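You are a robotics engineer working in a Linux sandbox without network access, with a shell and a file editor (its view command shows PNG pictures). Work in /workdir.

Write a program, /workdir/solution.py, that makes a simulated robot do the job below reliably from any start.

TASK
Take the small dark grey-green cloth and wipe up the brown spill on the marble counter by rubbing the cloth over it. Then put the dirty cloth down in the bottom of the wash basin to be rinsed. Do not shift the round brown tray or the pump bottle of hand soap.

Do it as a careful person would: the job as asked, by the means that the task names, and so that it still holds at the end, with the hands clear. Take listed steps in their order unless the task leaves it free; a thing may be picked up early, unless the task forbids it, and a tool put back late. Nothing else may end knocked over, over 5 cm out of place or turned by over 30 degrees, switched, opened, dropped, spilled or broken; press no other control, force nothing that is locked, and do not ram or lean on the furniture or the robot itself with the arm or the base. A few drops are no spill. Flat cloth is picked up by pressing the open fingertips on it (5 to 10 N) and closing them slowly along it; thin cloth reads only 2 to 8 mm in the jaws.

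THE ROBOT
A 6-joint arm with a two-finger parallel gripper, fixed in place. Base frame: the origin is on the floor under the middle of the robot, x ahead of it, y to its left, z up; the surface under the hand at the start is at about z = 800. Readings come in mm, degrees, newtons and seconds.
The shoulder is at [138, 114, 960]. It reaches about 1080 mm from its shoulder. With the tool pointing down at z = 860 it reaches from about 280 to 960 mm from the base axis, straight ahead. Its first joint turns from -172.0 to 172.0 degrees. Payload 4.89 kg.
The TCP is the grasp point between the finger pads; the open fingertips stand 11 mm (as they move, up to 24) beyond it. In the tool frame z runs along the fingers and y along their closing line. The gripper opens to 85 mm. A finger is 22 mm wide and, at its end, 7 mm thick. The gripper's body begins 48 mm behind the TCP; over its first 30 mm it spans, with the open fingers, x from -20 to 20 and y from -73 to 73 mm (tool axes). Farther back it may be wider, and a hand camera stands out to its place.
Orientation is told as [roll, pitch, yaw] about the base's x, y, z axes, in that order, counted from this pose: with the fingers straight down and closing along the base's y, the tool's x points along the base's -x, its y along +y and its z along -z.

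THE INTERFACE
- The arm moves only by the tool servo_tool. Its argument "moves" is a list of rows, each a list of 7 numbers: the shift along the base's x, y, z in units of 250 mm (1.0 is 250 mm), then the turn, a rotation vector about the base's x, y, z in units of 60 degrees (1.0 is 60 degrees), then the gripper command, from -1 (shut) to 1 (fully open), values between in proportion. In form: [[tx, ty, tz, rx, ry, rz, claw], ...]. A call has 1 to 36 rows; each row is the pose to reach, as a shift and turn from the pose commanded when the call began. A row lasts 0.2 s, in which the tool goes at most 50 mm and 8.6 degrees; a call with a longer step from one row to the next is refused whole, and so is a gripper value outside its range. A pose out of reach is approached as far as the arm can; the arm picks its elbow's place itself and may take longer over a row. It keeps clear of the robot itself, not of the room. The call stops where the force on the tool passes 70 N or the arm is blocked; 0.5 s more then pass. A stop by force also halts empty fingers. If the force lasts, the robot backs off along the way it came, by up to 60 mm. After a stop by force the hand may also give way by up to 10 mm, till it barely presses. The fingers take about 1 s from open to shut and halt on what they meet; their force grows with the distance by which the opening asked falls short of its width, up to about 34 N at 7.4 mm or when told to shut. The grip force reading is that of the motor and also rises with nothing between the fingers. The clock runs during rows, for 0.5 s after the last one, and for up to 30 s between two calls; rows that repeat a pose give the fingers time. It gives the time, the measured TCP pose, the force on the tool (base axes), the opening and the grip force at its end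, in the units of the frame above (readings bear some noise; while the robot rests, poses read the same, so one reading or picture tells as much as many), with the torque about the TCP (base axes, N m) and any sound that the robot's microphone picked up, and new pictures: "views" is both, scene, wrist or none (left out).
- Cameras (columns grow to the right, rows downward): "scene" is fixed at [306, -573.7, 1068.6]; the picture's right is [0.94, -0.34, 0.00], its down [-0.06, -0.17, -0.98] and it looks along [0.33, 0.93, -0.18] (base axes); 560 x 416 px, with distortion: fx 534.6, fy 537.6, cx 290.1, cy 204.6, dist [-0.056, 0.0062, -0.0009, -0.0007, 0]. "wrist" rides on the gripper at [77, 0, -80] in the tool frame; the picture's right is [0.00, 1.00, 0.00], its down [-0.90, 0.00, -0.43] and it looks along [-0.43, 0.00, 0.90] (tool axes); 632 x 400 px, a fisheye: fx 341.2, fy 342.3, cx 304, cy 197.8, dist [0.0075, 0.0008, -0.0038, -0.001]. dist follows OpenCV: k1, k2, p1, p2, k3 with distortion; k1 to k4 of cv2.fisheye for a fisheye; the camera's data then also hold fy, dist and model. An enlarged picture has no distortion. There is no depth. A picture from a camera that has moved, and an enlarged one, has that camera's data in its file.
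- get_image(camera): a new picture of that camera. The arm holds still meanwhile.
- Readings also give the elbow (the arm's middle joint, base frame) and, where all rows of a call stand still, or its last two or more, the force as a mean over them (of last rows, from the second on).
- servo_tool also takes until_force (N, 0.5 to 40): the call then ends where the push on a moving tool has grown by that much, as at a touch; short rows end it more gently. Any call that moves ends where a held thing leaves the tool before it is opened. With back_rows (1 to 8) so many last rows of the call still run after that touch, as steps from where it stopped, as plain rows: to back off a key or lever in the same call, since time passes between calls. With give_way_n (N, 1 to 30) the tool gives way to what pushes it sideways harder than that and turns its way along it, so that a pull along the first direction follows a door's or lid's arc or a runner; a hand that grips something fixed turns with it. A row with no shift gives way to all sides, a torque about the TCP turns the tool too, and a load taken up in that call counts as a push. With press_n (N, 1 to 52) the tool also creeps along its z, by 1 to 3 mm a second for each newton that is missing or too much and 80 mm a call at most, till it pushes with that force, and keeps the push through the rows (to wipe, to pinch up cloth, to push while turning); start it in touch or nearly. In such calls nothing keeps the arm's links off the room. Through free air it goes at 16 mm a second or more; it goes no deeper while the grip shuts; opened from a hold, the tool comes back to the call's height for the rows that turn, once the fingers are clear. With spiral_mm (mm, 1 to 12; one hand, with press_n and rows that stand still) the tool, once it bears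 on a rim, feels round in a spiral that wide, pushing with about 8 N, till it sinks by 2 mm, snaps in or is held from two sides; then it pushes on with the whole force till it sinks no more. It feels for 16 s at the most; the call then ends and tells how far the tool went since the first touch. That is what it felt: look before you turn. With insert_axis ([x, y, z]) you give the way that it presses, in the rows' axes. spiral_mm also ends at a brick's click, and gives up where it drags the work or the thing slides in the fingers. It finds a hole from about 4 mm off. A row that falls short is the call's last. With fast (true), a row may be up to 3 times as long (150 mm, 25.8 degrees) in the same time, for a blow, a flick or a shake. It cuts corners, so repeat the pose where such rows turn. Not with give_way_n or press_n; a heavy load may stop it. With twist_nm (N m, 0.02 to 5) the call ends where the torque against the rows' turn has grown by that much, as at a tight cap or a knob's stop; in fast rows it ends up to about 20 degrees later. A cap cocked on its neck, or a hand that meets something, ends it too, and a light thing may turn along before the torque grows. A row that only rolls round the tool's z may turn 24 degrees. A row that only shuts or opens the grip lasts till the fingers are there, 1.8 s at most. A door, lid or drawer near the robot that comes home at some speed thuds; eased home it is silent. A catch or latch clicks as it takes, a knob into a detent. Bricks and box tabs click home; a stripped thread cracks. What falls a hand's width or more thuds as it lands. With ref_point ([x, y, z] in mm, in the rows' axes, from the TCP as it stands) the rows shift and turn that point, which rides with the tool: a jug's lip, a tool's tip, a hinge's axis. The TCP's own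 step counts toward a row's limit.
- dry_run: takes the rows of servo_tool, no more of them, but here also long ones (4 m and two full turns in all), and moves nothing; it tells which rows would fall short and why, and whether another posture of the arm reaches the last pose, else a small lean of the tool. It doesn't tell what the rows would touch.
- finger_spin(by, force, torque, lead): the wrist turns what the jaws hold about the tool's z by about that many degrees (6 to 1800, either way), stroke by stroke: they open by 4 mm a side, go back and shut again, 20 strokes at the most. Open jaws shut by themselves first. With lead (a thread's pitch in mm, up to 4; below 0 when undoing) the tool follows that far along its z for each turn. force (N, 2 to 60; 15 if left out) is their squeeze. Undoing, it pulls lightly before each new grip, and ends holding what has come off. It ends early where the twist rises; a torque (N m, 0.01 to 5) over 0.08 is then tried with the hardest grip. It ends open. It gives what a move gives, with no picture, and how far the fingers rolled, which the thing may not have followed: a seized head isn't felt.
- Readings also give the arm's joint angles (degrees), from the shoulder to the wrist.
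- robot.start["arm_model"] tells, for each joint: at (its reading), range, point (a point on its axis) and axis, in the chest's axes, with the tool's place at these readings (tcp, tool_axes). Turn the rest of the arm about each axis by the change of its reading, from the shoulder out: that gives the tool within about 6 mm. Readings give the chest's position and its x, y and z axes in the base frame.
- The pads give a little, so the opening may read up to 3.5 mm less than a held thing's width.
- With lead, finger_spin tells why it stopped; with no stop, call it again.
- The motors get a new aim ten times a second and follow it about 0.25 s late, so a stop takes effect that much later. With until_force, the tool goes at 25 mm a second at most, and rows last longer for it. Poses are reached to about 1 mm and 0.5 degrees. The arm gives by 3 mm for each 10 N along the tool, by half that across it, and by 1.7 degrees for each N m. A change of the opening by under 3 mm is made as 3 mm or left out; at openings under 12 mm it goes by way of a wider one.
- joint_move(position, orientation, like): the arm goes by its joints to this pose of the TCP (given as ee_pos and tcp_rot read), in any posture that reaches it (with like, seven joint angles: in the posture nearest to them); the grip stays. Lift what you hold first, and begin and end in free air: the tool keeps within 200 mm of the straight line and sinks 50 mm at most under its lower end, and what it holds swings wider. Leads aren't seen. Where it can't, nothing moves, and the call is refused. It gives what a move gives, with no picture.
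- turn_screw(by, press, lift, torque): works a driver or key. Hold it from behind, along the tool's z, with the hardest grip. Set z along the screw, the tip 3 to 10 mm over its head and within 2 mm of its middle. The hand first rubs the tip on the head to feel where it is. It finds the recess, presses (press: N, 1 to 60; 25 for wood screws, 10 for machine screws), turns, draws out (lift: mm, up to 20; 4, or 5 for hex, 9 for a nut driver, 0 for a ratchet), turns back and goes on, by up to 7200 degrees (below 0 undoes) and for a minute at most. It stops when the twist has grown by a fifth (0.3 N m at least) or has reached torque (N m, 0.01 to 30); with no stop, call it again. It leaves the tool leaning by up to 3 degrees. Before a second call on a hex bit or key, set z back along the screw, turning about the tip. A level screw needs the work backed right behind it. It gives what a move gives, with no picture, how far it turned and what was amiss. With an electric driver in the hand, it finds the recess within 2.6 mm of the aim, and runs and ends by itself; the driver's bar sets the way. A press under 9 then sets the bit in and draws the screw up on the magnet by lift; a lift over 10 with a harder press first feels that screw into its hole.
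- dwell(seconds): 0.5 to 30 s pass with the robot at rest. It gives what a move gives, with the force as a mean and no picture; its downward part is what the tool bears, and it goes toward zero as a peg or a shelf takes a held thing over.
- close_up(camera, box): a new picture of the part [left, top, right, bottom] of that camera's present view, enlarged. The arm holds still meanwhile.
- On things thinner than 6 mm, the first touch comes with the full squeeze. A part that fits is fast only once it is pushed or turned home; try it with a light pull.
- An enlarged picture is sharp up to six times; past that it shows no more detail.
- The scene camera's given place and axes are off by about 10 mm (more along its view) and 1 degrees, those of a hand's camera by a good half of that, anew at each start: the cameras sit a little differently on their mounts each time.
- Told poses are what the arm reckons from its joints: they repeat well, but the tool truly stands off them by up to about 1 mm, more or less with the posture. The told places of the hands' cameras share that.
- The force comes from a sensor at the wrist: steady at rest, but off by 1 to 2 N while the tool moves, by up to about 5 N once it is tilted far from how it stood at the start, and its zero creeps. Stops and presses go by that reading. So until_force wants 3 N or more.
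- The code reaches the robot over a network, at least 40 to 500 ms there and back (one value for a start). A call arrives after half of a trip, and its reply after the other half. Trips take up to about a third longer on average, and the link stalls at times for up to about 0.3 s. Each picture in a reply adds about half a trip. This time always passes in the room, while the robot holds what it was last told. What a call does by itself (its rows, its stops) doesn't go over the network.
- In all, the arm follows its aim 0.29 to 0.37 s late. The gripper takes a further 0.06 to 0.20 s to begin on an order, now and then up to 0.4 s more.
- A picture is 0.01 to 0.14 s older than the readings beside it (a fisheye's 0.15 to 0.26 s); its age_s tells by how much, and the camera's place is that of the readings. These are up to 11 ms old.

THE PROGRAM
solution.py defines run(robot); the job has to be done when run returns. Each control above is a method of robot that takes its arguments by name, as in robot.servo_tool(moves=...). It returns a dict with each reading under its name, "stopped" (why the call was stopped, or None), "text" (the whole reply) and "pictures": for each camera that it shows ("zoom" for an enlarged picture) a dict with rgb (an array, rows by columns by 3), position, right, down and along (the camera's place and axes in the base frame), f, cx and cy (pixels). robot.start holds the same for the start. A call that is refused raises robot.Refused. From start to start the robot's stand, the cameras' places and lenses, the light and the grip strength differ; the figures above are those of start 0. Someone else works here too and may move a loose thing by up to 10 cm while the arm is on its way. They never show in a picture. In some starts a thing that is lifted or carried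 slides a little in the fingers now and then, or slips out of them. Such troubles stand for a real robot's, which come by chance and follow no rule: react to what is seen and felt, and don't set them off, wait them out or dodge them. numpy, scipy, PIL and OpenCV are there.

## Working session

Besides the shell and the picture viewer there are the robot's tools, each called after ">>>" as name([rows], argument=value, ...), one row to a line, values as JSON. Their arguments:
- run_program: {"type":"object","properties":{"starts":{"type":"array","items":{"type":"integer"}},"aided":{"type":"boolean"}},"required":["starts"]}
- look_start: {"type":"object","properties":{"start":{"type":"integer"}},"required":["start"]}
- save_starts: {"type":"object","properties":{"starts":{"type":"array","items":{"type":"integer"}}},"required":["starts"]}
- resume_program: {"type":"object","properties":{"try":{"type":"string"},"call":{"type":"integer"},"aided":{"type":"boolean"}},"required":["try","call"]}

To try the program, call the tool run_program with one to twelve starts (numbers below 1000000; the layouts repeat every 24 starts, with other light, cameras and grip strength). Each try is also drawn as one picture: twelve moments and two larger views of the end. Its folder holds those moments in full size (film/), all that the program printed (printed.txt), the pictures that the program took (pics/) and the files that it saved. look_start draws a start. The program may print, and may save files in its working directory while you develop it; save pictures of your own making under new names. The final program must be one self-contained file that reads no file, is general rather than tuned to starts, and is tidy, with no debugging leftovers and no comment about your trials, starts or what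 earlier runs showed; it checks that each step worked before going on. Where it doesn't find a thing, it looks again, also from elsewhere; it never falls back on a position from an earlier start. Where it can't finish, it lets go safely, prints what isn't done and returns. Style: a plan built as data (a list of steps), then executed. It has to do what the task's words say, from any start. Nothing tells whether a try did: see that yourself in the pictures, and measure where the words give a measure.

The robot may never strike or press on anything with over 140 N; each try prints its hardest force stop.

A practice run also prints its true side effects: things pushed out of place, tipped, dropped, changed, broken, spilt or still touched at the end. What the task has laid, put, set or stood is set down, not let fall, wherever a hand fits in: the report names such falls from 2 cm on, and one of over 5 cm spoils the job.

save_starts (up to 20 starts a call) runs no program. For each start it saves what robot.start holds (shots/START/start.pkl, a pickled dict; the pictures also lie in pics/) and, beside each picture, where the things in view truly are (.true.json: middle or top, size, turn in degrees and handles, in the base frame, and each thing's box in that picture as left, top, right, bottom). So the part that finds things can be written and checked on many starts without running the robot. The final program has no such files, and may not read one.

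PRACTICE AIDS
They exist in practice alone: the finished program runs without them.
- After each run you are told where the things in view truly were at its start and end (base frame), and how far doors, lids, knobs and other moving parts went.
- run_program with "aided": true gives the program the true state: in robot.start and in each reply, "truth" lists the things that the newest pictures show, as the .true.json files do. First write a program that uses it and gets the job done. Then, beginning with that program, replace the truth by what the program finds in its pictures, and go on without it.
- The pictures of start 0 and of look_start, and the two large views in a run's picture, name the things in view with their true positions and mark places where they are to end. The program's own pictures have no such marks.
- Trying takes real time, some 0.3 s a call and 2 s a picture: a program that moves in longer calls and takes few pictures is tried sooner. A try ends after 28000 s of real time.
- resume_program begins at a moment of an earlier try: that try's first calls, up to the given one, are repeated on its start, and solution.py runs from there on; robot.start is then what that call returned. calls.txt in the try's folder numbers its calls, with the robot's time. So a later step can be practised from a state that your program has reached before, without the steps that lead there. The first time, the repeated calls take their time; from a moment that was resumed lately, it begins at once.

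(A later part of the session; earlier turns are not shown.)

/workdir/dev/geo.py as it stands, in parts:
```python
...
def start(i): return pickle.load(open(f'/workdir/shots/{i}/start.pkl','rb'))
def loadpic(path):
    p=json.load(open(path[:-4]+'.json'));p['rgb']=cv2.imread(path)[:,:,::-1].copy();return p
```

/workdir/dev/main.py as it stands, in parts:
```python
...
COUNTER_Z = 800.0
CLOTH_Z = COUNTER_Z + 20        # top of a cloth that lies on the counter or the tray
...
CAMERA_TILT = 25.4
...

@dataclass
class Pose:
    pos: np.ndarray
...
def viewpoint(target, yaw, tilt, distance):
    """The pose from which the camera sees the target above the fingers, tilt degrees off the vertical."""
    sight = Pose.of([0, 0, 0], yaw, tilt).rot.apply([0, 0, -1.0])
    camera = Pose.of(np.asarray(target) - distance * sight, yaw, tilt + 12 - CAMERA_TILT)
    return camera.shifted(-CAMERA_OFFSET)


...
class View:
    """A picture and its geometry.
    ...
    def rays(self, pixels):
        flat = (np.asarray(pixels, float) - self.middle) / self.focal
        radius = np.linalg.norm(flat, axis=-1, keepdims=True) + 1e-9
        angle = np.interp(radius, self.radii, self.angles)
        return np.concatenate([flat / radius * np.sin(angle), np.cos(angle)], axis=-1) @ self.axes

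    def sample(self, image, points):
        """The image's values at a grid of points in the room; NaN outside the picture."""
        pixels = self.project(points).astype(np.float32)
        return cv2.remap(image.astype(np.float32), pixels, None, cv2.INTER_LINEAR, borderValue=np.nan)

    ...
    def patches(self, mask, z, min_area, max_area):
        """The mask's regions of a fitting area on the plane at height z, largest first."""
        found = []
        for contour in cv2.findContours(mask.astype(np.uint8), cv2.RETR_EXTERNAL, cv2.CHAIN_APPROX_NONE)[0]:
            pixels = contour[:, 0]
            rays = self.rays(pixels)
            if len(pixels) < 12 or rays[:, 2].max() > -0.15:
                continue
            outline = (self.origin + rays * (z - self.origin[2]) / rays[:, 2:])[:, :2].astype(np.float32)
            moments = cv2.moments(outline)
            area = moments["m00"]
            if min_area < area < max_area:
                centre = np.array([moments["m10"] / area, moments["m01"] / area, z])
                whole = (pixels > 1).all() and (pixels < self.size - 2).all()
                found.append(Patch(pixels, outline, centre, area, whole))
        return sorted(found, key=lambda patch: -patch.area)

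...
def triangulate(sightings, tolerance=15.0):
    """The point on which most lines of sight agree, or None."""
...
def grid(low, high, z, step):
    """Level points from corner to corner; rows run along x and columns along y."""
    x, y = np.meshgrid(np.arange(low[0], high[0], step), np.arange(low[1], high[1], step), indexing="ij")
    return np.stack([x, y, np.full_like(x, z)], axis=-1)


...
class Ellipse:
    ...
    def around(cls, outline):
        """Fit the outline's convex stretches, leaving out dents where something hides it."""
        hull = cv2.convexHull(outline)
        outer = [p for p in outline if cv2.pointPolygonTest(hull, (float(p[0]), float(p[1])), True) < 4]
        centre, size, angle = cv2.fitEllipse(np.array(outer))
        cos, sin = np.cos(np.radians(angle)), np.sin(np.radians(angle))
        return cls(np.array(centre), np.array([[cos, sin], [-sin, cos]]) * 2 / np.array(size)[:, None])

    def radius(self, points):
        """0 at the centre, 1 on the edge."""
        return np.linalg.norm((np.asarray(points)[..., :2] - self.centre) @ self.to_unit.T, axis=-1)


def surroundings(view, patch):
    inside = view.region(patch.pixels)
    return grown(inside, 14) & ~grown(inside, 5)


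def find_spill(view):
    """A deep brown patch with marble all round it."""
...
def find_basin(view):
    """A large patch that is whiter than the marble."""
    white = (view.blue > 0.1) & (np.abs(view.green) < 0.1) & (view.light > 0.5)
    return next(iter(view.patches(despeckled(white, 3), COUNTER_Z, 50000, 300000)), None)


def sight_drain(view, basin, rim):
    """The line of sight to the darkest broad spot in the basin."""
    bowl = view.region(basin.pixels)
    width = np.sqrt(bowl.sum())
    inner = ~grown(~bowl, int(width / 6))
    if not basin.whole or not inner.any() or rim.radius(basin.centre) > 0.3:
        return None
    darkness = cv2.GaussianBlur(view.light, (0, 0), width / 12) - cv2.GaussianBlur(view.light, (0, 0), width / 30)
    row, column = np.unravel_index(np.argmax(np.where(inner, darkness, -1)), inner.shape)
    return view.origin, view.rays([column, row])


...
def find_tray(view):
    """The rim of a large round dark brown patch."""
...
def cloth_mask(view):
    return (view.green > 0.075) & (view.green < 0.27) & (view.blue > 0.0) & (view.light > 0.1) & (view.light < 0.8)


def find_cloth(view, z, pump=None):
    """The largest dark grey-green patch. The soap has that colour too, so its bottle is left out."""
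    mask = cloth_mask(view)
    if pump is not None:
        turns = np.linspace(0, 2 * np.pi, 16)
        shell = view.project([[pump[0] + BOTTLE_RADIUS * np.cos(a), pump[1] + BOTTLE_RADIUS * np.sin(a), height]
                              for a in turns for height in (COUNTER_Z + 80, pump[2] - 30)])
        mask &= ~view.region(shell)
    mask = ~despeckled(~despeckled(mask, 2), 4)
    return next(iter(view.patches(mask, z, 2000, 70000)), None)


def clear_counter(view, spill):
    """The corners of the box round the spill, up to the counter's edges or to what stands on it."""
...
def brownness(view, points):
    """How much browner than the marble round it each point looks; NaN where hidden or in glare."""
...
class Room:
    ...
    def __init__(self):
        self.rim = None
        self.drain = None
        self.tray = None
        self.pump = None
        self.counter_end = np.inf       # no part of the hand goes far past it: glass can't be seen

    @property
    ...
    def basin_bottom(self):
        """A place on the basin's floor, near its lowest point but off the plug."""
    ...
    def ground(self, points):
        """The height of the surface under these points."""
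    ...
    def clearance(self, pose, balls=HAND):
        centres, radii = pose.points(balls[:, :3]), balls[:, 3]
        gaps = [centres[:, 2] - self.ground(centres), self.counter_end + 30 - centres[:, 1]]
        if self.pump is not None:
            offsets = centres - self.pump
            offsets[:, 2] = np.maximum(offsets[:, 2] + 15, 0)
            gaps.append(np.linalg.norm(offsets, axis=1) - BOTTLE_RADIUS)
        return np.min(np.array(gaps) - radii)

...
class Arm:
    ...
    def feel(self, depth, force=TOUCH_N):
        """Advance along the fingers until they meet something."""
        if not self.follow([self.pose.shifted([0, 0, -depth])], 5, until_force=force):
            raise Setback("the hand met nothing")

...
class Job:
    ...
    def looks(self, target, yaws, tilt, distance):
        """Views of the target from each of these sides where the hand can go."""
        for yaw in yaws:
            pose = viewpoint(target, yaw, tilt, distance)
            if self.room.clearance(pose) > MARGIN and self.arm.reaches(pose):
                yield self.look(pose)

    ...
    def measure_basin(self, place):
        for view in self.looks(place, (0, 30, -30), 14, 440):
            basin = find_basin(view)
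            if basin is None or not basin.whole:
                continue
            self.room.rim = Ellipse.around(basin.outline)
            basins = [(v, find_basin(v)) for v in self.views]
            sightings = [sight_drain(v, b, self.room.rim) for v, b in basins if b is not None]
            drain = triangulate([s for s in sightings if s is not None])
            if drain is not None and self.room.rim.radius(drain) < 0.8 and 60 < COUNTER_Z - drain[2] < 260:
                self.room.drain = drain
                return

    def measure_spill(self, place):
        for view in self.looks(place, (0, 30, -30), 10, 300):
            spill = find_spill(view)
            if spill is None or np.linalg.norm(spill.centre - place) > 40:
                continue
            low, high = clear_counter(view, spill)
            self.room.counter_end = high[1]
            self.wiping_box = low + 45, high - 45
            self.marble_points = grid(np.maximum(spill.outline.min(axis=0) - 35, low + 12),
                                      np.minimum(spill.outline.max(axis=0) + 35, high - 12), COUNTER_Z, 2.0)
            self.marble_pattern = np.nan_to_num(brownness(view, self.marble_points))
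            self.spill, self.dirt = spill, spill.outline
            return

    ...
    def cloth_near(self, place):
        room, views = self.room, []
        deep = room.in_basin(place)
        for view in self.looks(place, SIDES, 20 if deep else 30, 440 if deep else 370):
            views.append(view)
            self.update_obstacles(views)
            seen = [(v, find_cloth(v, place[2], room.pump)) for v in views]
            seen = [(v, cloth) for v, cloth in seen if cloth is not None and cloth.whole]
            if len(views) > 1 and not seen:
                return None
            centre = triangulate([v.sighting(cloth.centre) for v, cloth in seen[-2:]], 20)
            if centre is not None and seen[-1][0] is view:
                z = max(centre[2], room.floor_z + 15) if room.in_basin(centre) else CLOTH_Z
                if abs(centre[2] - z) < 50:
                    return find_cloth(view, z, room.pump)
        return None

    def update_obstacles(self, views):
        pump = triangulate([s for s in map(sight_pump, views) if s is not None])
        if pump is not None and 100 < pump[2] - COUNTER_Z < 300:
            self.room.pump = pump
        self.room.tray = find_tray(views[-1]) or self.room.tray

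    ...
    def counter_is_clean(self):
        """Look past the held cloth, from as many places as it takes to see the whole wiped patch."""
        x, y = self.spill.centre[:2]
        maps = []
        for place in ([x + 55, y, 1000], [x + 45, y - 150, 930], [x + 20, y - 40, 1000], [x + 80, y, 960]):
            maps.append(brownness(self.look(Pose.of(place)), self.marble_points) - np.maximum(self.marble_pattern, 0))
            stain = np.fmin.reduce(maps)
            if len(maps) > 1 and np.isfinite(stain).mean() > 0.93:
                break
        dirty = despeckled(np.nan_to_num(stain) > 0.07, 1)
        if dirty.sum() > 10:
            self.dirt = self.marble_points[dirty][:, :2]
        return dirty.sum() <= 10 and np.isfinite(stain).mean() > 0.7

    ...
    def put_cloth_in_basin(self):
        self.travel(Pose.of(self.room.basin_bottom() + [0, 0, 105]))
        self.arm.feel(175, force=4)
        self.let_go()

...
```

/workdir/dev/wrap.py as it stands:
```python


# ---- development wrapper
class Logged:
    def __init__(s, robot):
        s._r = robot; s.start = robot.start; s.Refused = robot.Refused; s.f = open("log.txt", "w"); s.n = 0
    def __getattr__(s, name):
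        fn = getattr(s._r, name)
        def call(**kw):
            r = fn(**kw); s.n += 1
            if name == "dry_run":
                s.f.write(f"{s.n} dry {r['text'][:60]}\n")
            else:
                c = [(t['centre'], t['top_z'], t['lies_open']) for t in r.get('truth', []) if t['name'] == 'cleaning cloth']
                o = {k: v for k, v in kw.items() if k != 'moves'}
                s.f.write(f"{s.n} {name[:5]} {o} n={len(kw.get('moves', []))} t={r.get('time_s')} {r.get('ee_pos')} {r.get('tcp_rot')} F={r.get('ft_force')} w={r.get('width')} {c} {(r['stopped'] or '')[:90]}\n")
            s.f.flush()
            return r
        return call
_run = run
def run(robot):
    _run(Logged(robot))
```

>>> save_starts(starts=[28,29,30,34,35,36,37,38,39,40,41,42,43,44,45,46,47,50,51,52])

```text
shots/28: start.pkl, pics/000_scene.true.json, pics/000_wrist.true.json
shots/29: start.pkl, pics/000_scene.true.json, pics/000_wrist.true.json
shots/30: start.pkl, pics/000_scene.true.json, pics/000_wrist.true.json
shots/34: start.pkl, pics/000_scene.true.json, pics/000_wrist.true.json
shots/35: start.pkl, pics/000_scene.true.json, pics/000_wrist.true.json
shots/36: start.pkl, pics/000_scene.true.json, pics/000_wrist.true.json
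shots/37: start.pkl, pics/000_scene.true.json, pics/000_wrist.true.json
shots/38: start.pkl, pics/000_scene.true.json, pics/000_wrist.true.json
shots/39: start.pkl, pics/000_scene.true.json, pics/000_wrist.true.json
shots/40: start.pkl, pics/000_scene.true.json, pics/000_wrist.true.json
shots/41: start.pkl, pics/000_scene.true.json, pics/000_wrist.true.json
shots/42: start.pkl, pics/000_scene.true.json, pics/000_wrist.true.json
shots/43: start.pkl, pics/000_scene.true.json, pics/000_wrist.true.json
shots/44: start.pkl, pics/000_scene.true.json, pics/000_wrist.true.json
shots/45: start.pkl, pics/000_scene.true.json, pics/000_wrist.true.json
shots/46: start.pkl, pics/000_scene.true.json, pics/000_wrist.true.json
shots/47: start.pkl, pics/000_scene.true.json, pics/000_wrist.true.json
shots/50: start.pkl, pics/000_scene.true.json, pics/000_wrist.true.json
shots/51: start.pkl, pics/000_scene.true.json, pics/000_wrist.true.json
shots/52: start.pkl, pics/000_scene.true.json, pics/000_wrist.true.json
```

```bash
cd /workdir && python3 - <<'E'
import sys;sys.path.insert(0,'dev')
from geo import *
from main import *
ims=[]
for s in (30,31,32,33):
    p=loadpic(f'runs/008_start{s}/pics/003_wrist.png');ims.append((255*(p['rgb'][:,:,::-1]/255.)**.6).astype(np.uint8))
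for s in (0,1,2,3,4,5,6,7,8,9,10,11):
    ims.append((255*(start(s)['pictures']['wrist']['rgb'][:,:,::-1]/255.)**.6).astype(np.uint8))
ims=[cv2.resize(i,None,fx=.7,fy=.7,interpolation=cv2.INTER_AREA) for i in ims]
cv2.imwrite('dev/a.png',np.vstack([np.hstack(ims[i:i+4]) for i in range(0,16,4)]))
E
```

```text
(no output)
```

View /workdir/dev/a.png

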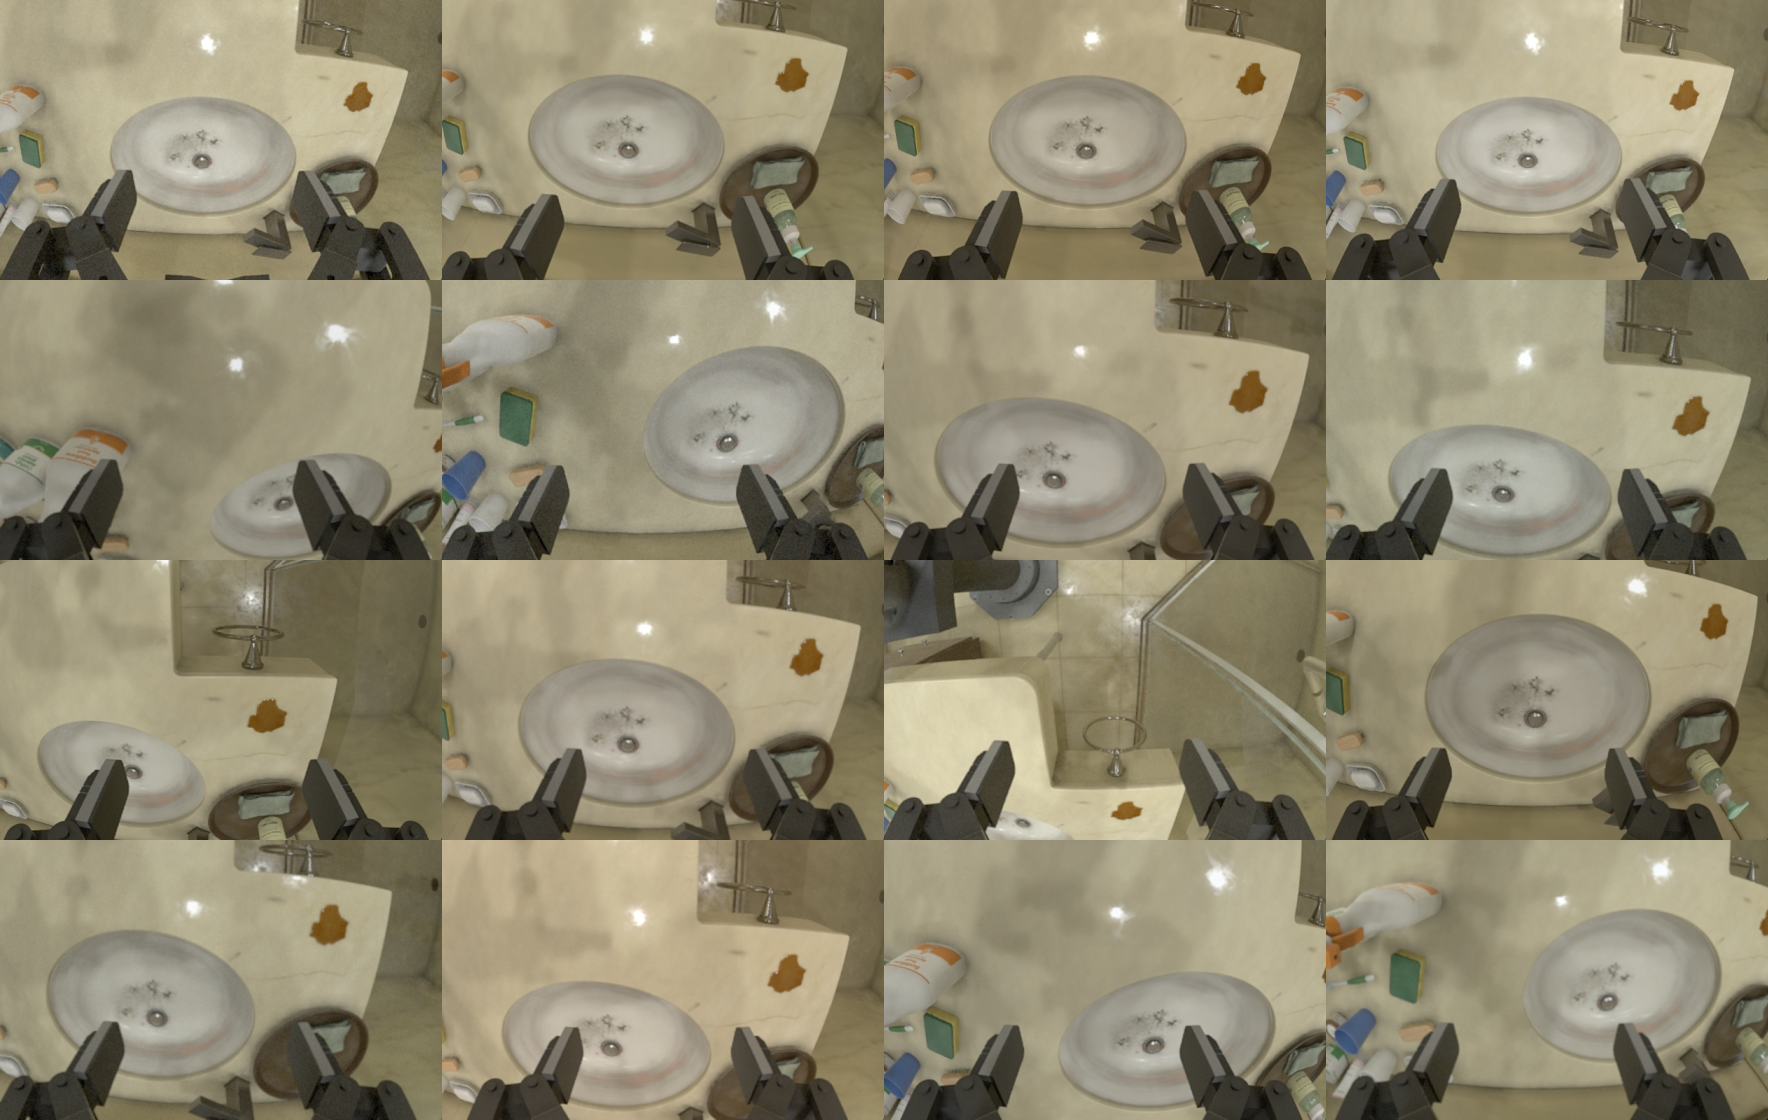

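```bash
cd /workdir && python3 - <<'E'
import glob,cv2,numpy as np
ims=[]
for s in (30,33):
    fs=sorted(glob.glob(f'runs/008_start{s}/pics/*wrist.png'))
    print(len(fs),[f[-13:-10] for f in fs[-8:]])
    for f in fs[-5:]+[fs[3]]:
        im=(255*(cv2.imread(f)/255.)**.75).astype(np.uint8);cv2.putText(im,f'{s} '+f[-13:-4],(5,18),0,0.6,(0,255,255),2);ims.append(im)
cv2.imwrite('dev/a.png',np.vstack([np.hstack(ims[i:i+3]) for i in range(0,12,3)]))
E
```

```text
39 ['107', '111', '114', '118', '122', '139', '141', '151']
15 ['024', '027', '030', '034', '038', '055', '058', '068']
```

View /workdir/dev/a.png

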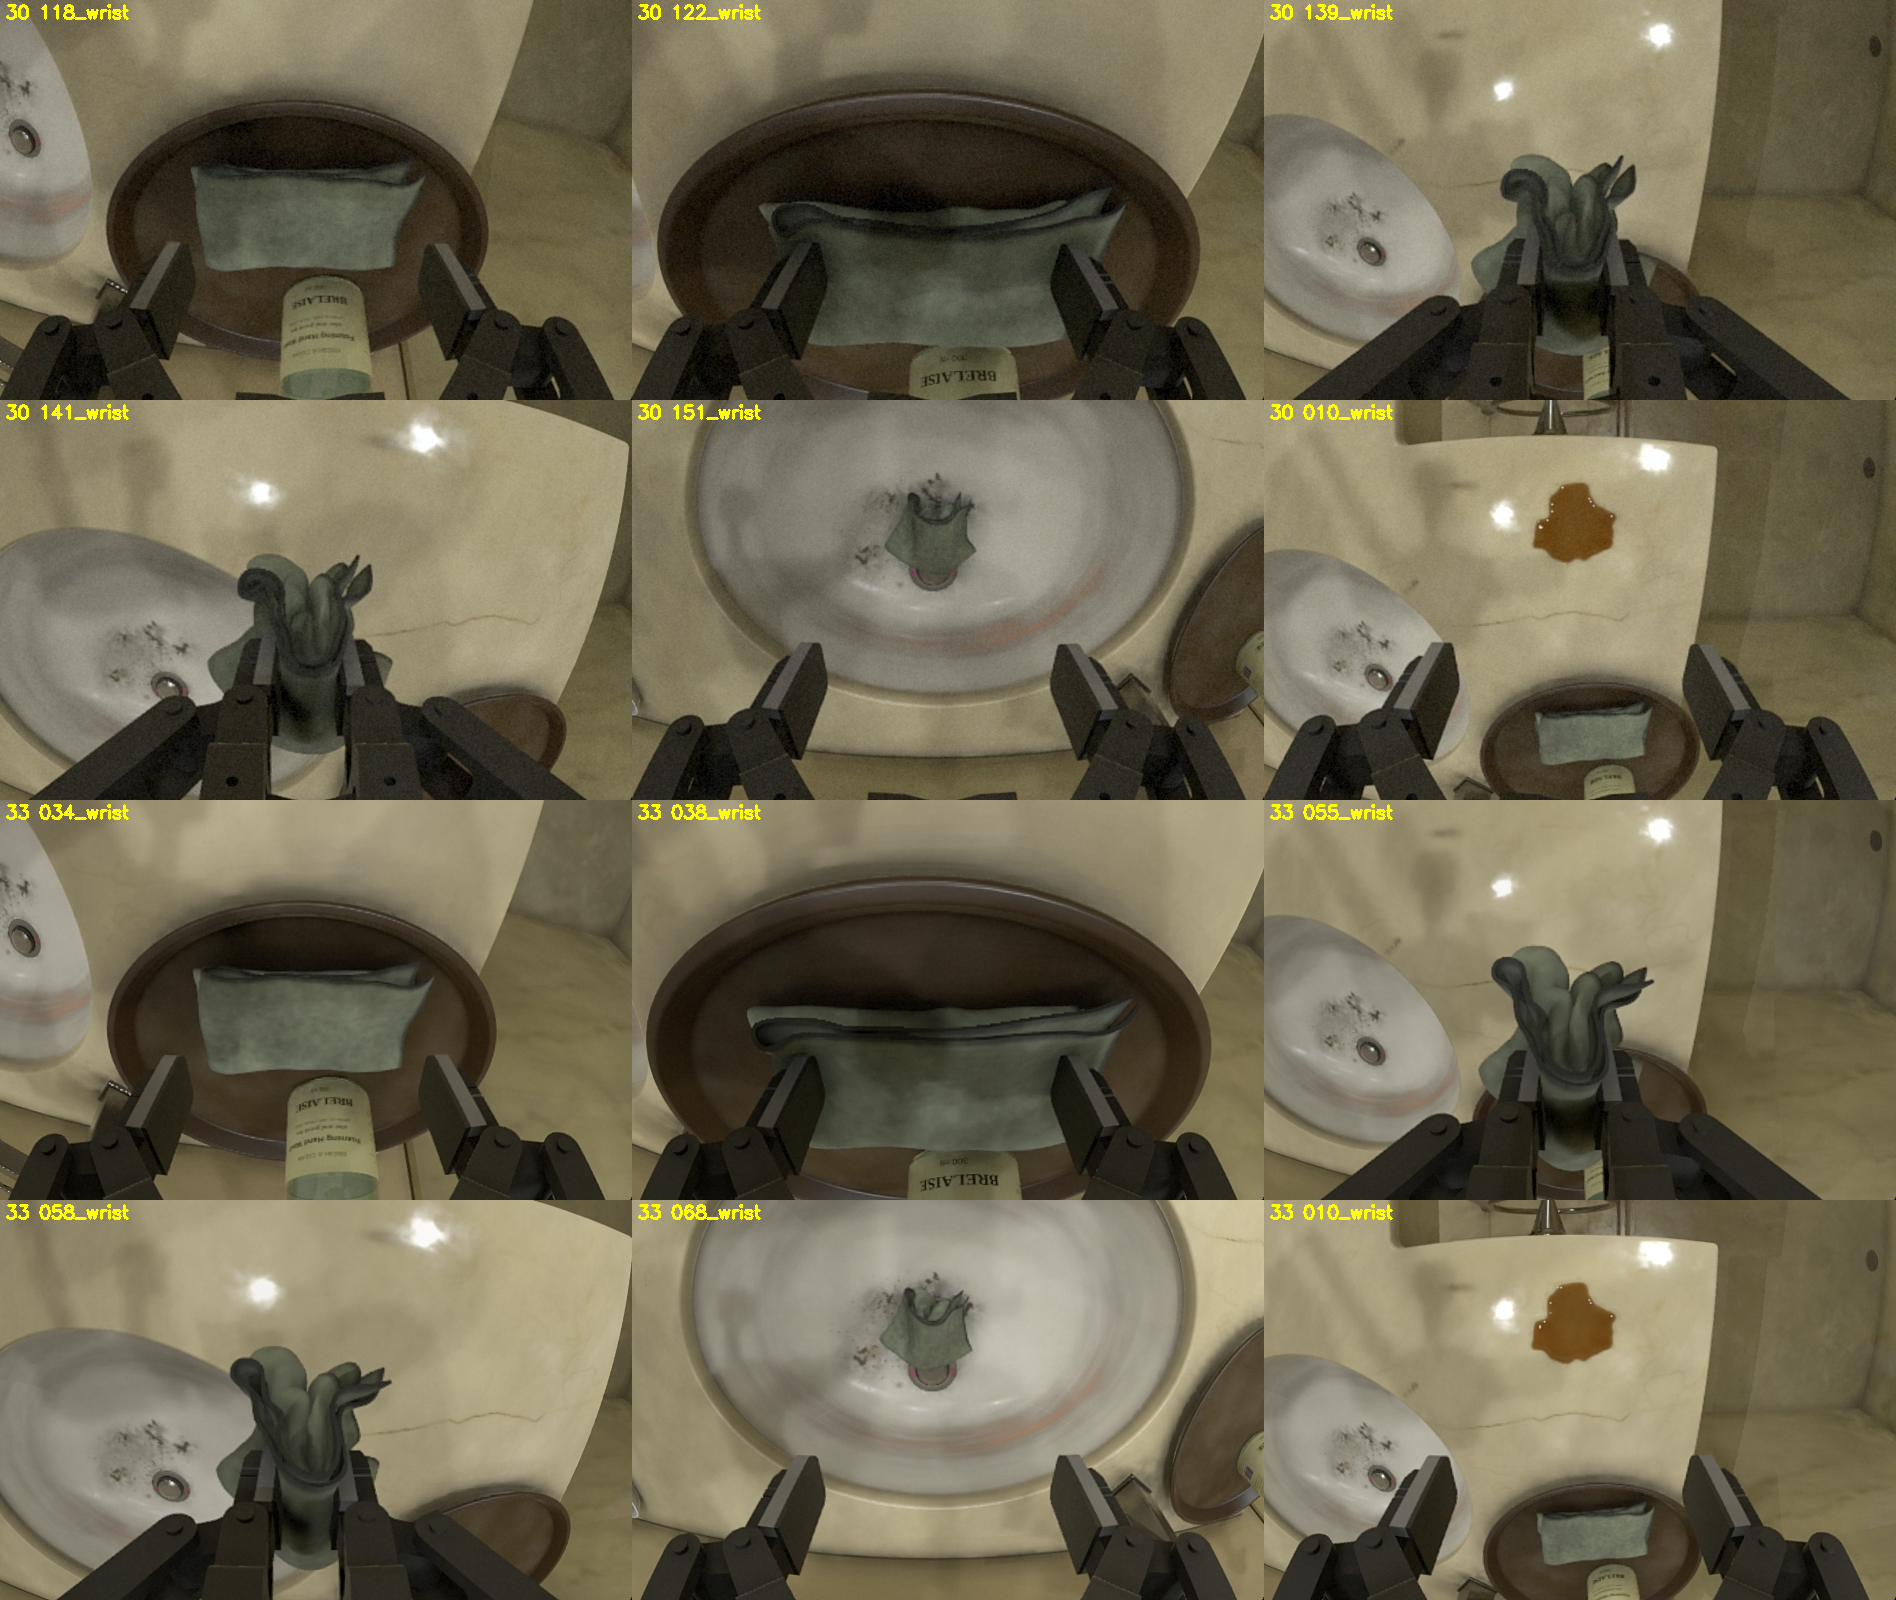

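```bash
cd /workdir && python3 - <<'E'
s=open('dev/main.py').read()
def rep(a,b):
    global s
    assert s.count(a)==1,(s.count(a),a)
    s=s.replace(a,b)
rep("yaw, tilt + 12 - CAMERA_TILT)","yaw, tilt + 9 - CAMERA_TILT)")
rep('''"""The mask's regions of a fitting area on the plane at height z, largest first."""''','''"""The mask's regions of a fitting area on the plane at height z, the most conspicuous first."""''')
rep("if len(pixels) < 12 or rays[:, 2].max() > -0.15:","if len(pixels) < 12 or rays[:, 2].max() > -0.35:")
rep("return sorted(found, key=lambda patch: -patch.area)","return sorted(found, key=lambda patch: -cv2.contourArea(patch.pixels))")
rep('''    mask = cloth_mask(view)
    if pump''','''    mask = cloth_mask(view) & (view.light > 0.18)
    if pump''')
rep('''        self.counter_end = np.inf       # no part of the hand goes far past it: glass can't be seen
''','''        self.limits = np.full(2, np.inf)    # in x and y: beyond the counter there may be a mirror or glass
''')
rep("gaps = [centres[:, 2] - self.ground(centres), self.counter_end + 30 - centres[:, 1]]","gaps = [centres[:, 2] - self.ground(centres), *(self.limits - centres[:, :2]).T]")
rep("            self.room.counter_end = high[1]\n","            self.room.limits[1] = high[1] + 30\n")
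rep('''        for view in self.looks(place, (0, 30, -30), 14, 440):
            basin = find_basin(view)
            if basin is None or not basin.whole:
                continue
            self.room.rim = Ellipse.around(basin.outline)
            basins = [(v, find_basin(v)) for v in self.views]
            sightings = [sight_drain(v, b, self.room.rim) for v, b in basins if b is not None]
            drain = triangulate([s for s in sightings if s is not None])
            if drain is not None and self.room.rim.radius(drain) < 0.8 and 60 < COUNTER_Z - drain[2] < 260:
                self.room.drain = drain
                return
''','''        room = self.room
        for _ in self.looks(place, (0, 30, -30), 12, 490):
            seen = [(view, find_basin(view)) for view in self.views]
            seen = [(view, basin) for view, basin in seen if basin is not None and basin.whole]
            if not seen:
                continue
            outline = seen[-1][1].outline
            room.rim = Ellipse.around(outline)
            room.limits[0] = outline[:, 0].max() + 80
            drain = triangulate([sight_drain(view, basin) for view, basin in seen])
            if drain is not None and room.rim.radius(drain) < 0.8 and 60 < COUNTER_Z - drain[2] < 260:
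                room.drain = drain
                return
''')
rep('''def sight_drain(view, basin, rim):''','''def sight_drain(view, basin):''')
rep('''    if not basin.whole or not inner.any() or rim.radius(basin.centre) > 0.3:
        return None
''','')
rep('''            self.update_obstacles(views)
''','''            self.update_obstacles()
''')
rep('''    def update_obstacles(self, views):
        pump = triangulate([s for s in map(sight_pump, views) if s is not None])''','''    def update_obstacles(self):
        latest = self.views[::-1][:4]
        pump = triangulate([s for s in map(sight_pump, latest) if s is not None])''')
rep("find_tray(views[-1])","find_tray(latest[0])")
rep('''self.room.basin_bottom() + [0, 0, 105]))
        self.arm.feel(175, force=4)''','''self.room.basin_bottom() + [0, 0, 125]))
        self.arm.feel(200, force=4)''')
open('dev/main.py','w').write(s)
E
cat > dev/t4.py <<'E'
import sys;sys.path.insert(0,'dev')
from geo import loadpic
from main import *
import glob
np.set_printoptions(precision=0,suppress=True)
def prep(f0,f1):
    v=View(loadpic(f0)); sp=find_spill(v); m=np.median(v.rgb[surroundings(v,sp)],axis=0)
    v=View(loadpic(f1),m); sp=find_spill(v); low,high=clear_counter(v,sp)
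    pts=grid(np.maximum(sp.outline.min(axis=0)-35,low+12),np.minimum(sp.outline.max(axis=0)+35,high-12),COUNTER_Z,2.0)
    return m,pts,np.nan_to_num(brownness(v,pts))
def tile(a):
    im=cv2.applyColorMap(np.clip((np.nan_to_num(a)+.05)/.25*255,0,255).astype(np.uint8),cv2.COLORMAP_JET); im[np.isnan(a)]=0
    return cv2.resize(im,(260,260),interpolation=cv2.INTER_NEAREST)
def raw(v,pts):
    return cv2.resize(np.nan_to_num(v.sample(v.rgb,pts))[:,:,::-1].astype(np.uint8),(260,260))
if __name__=='__main__':
    print(sorted(x[-13:] for x in glob.glob('runs/005_start0/pics/*.png')),sorted(x[-13:] for x in glob.glob('runs/004_start0/pics/*.png')))
    rows=[]
    for s,a in ((30,(139,141)),(33,(55,58))):
        d=f'runs/008_start{s}/pics/'
        m,pts,pat=prep(d+'003_wrist.png',d+'010_wrist.png')
        V=[View(loadpic(d+f'{i:03d}_wrist.png'),m) for i in a]
        M=[brownness(v,pts)-np.maximum(pat,0) for v in V]; st=np.fmin.reduce(M)
        print(s,np.isfinite(st).mean(),np.nanmax(st),np.nanpercentile(st,99))
        rows.append(np.hstack([tile(pat),raw(V[0],pts),tile(M[0]),raw(V[1],pts),tile(M[1]),tile(st)]))
    V=[View(loadpic(f'runs/005_start0/pics/{i:03d}_wrist.png')) for i in (22,28)]
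    M=[brownness(v,pts) for v in V]
    rows.append(np.hstack([tile(pat),raw(V[0],pts),tile(M[0]),raw(V[1],pts),tile(M[1]),tile(st*0)]))
    cv2.imwrite('dev/a.png',np.vstack(rows))
E
python3 dev/t4.py
```

```text
['/018_zoom.png', '/020_zoom.png', '/029_zoom.png', '015_scene.png', '015_wrist.png', '017_scene.png', '017_wrist.png', '019_scene.png', '019_wrist.png', '022_scene.png', '022_wrist.png', '026_scene.png', '026_wrist.png', '028_scene.png', '028_wrist.png', '030_scene.png', '030_wrist.png', '031_scene.png', '031_wrist.png', '032_scene.png', '032_wrist.png', '033_scene.png', '033_wrist.png', '034_scene.png', '034_wrist.png', '035_scene.png', '035_wrist.png'] ['/005_zoom.png', '/010_zoom.png', '/012_zoom.png', '000_scene.png', '000_wrist.png', '001_scene.png', '001_wrist.png', '002_scene.png', '002_wrist.png', '003_scene.png', '003_wrist.png', '004_scene.png', '004_wrist.png', '006_scene.png', '006_wrist.png', '007_scene.png', '007_wrist.png', '008_scene.png', '008_wrist.png', '009_scene.png', '009_wrist.png', '011_scene.png', '011_wrist.png']
30 0.977112676056338 0.07671465 0.044905316
33 0.9907407407407407 0.07827407 0.05247941
```

View /workdir/dev/a.png

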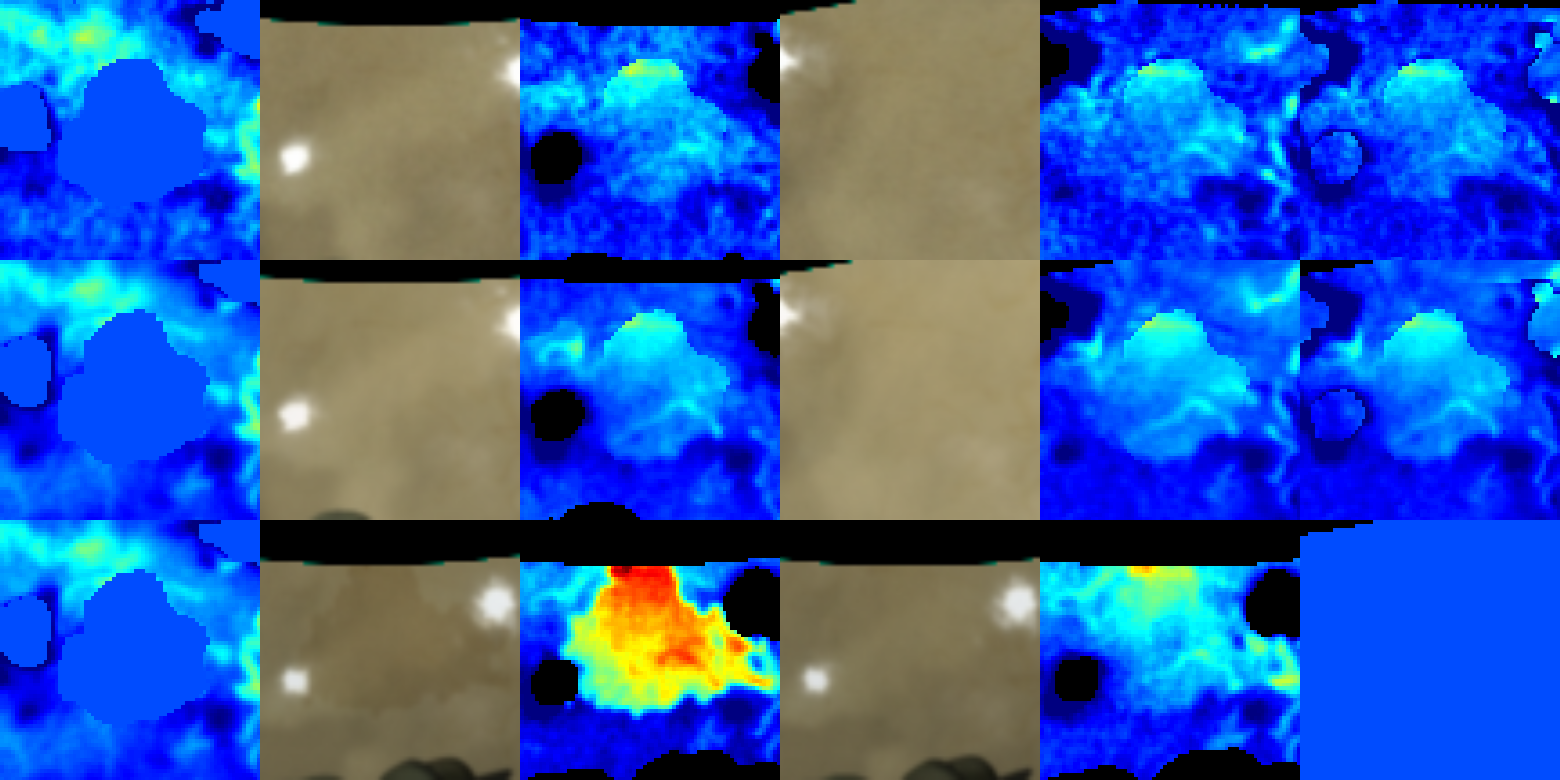

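```bash
cd /workdir && python3 - <<'E'
s=open('dev/main.py').read()
def rep(a,b):
    global s
    assert s.count(a)==1,(s.count(a),a)
    s=s.replace(a,b)
rep('''@dataclass
class Patch:''','''def filled(image):
    """The image with its NaN holes filled in from their edges."""
    known = np.isfinite(image)
    values = np.nan_to_num(image)
    blurred, weight = (cv2.GaussianBlur(layer.astype(float), (0, 0), 5) for layer in (values, known))
    return np.where(known, values, blurred / (weight + 1e-6))


@dataclass
class Patch:''')
rep("np.nan_to_num(brownness(view, self.marble_points))","np.maximum(filled(brownness(view, self.marble_points)), 0)")
rep("self.marble_points) - np.maximum(self.marble_pattern, 0))","self.marble_points) - self.marble_pattern)")
open('dev/main.py','w').write(s)
t=open('dev/t4.py').read()
t=t.replace("np.nan_to_num(brownness(v,pts))","filled(brownness(v,pts))").replace("tile(M[0]),raw(V[1],pts),tile(M[1]),tile(st)","tile(brownness(V[0],pts)),raw(V[1],pts),tile(brownness(V[1],pts)),tile(st)").replace("tile(st*0)","tile(M[1]-np.maximum(pat,0))")
open('dev/t4.py','w').write(t)
E
python3 dev/t4.py | tail -2
cat > dev/t5.py <<'E'
import sys;sys.path.insert(0,'dev')
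from geo import loadpic
from main import *
import glob
np.set_printoptions(precision=0,suppress=True)
for d in sorted(glob.glob('runs/006_*')+glob.glob('runs/008_start3[012]')):
    fs=sorted(glob.glob(d+'/pics/*wrist.png'))[1:13]
    P=[loadpic(f) for f in fs]
    v=View(P[0]); sp=find_spill(v); m=np.median(v.rgb[surroundings(v,sp)],axis=0)
    V=[v]+[View(p,m) for p in P[1:]]
    pump=triangulate([x for x in map(sight_pump,V[:6]) if x is not None])
    print(d[-7:],*[(c.centre[:2] if c else None) for c in [find_cloth(x,CLOTH_Z,pump if i else None) for i,x in enumerate(V)]])
E
python3 dev/t5.py
```

```text
30 0.977112676056338 0.06611207127571106 0.02557329610743215
33 0.9907407407407407 0.06377679816670649 0.03650107901543378
_start1 [760. 426.] [767. 431.] [763. 437.] [762. 438.] [767. 439.] [768. 439.]
start16 [769. 492.] [765. 489.] [774. 497.] [767. 494.] [772. 496.] [776. 496.]
start18 [774. 478.] [778. 495.] [773. 490.] [778. 492.] [777. 493.] [778. 493.]
_start2 [764. 484.] [767. 489.] [767. 494.] [768. 494.] [769. 495.] [770. 494.]
start20 [759. 468.] [773. 478.] [761. 482.] [765. 482.] [763. 482.] [763. 481.]
start23 [767. 483.] [775. 483.] [775. 487.] [769. 484.] [775. 485.] [777. 484.]
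_start3 [826. 490.] [823. 492.] [826. 491.] [823. 491.] [823. 491.] [823. 490.]
_start4 [775. 444.] [770. 444.] [781. 446.] [771. 446.] [779. 446.] [781. 446.]
_start5 [772. 495.] [766. 498.] [768. 499.] [773. 501.] [771. 499.] [771. 499.]
_start6 [805. 489.] [815. 485.] [812. 493.] [814. 491.] [813. 491.] [814. 491.]
_start7 [764. 423.] [778. 435.] [766. 435.] [773. 434.] [772. 436.] [772. 435.]
_start9 [824. 485.] [826. 498.] [819. 494.] [830. 496.] [825. 494.] [823. 493.]
start30 [806. 488.] [815. 481.] [807. 491.] [813. 488.] [813. 494.] [813. 490.] [815. 486.] [811. 486.] [810. 493.] [811. 488.] [812. 496.] [813. 483.]
start31 [776. 447.] [773. 450.] [773. 451.] [772. 448.] [775. 441.] [776. 448.] [774. 450.] [773. 451.] [773. 447.] [775. 440.]
start32 [775. 492.] [774. 493.] [767. 497.] [775. 491.] [774. 496.] [774. 492.] [774. 493.] [766. 496.] [775. 491.] [774. 497.]
```

View /workdir/dev/a.png

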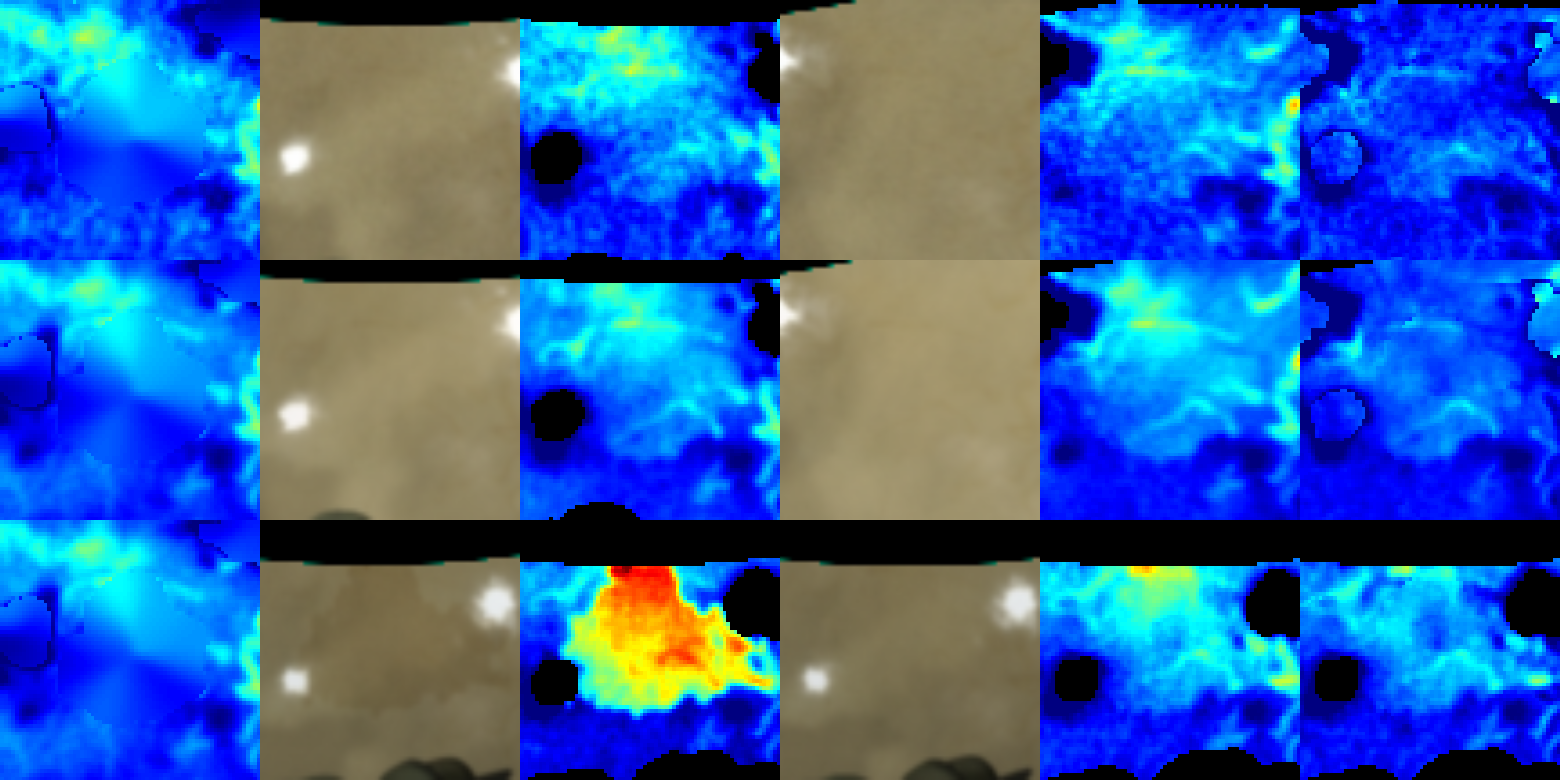

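```bash
cd /workdir && sed -i 's/np.nan_to_num(stain) > 0.07/np.nan_to_num(stain) > 0.06/' dev/main.py && cat dev/main.py dev/wrap.py > solution.py
```

```text
(no output)
```

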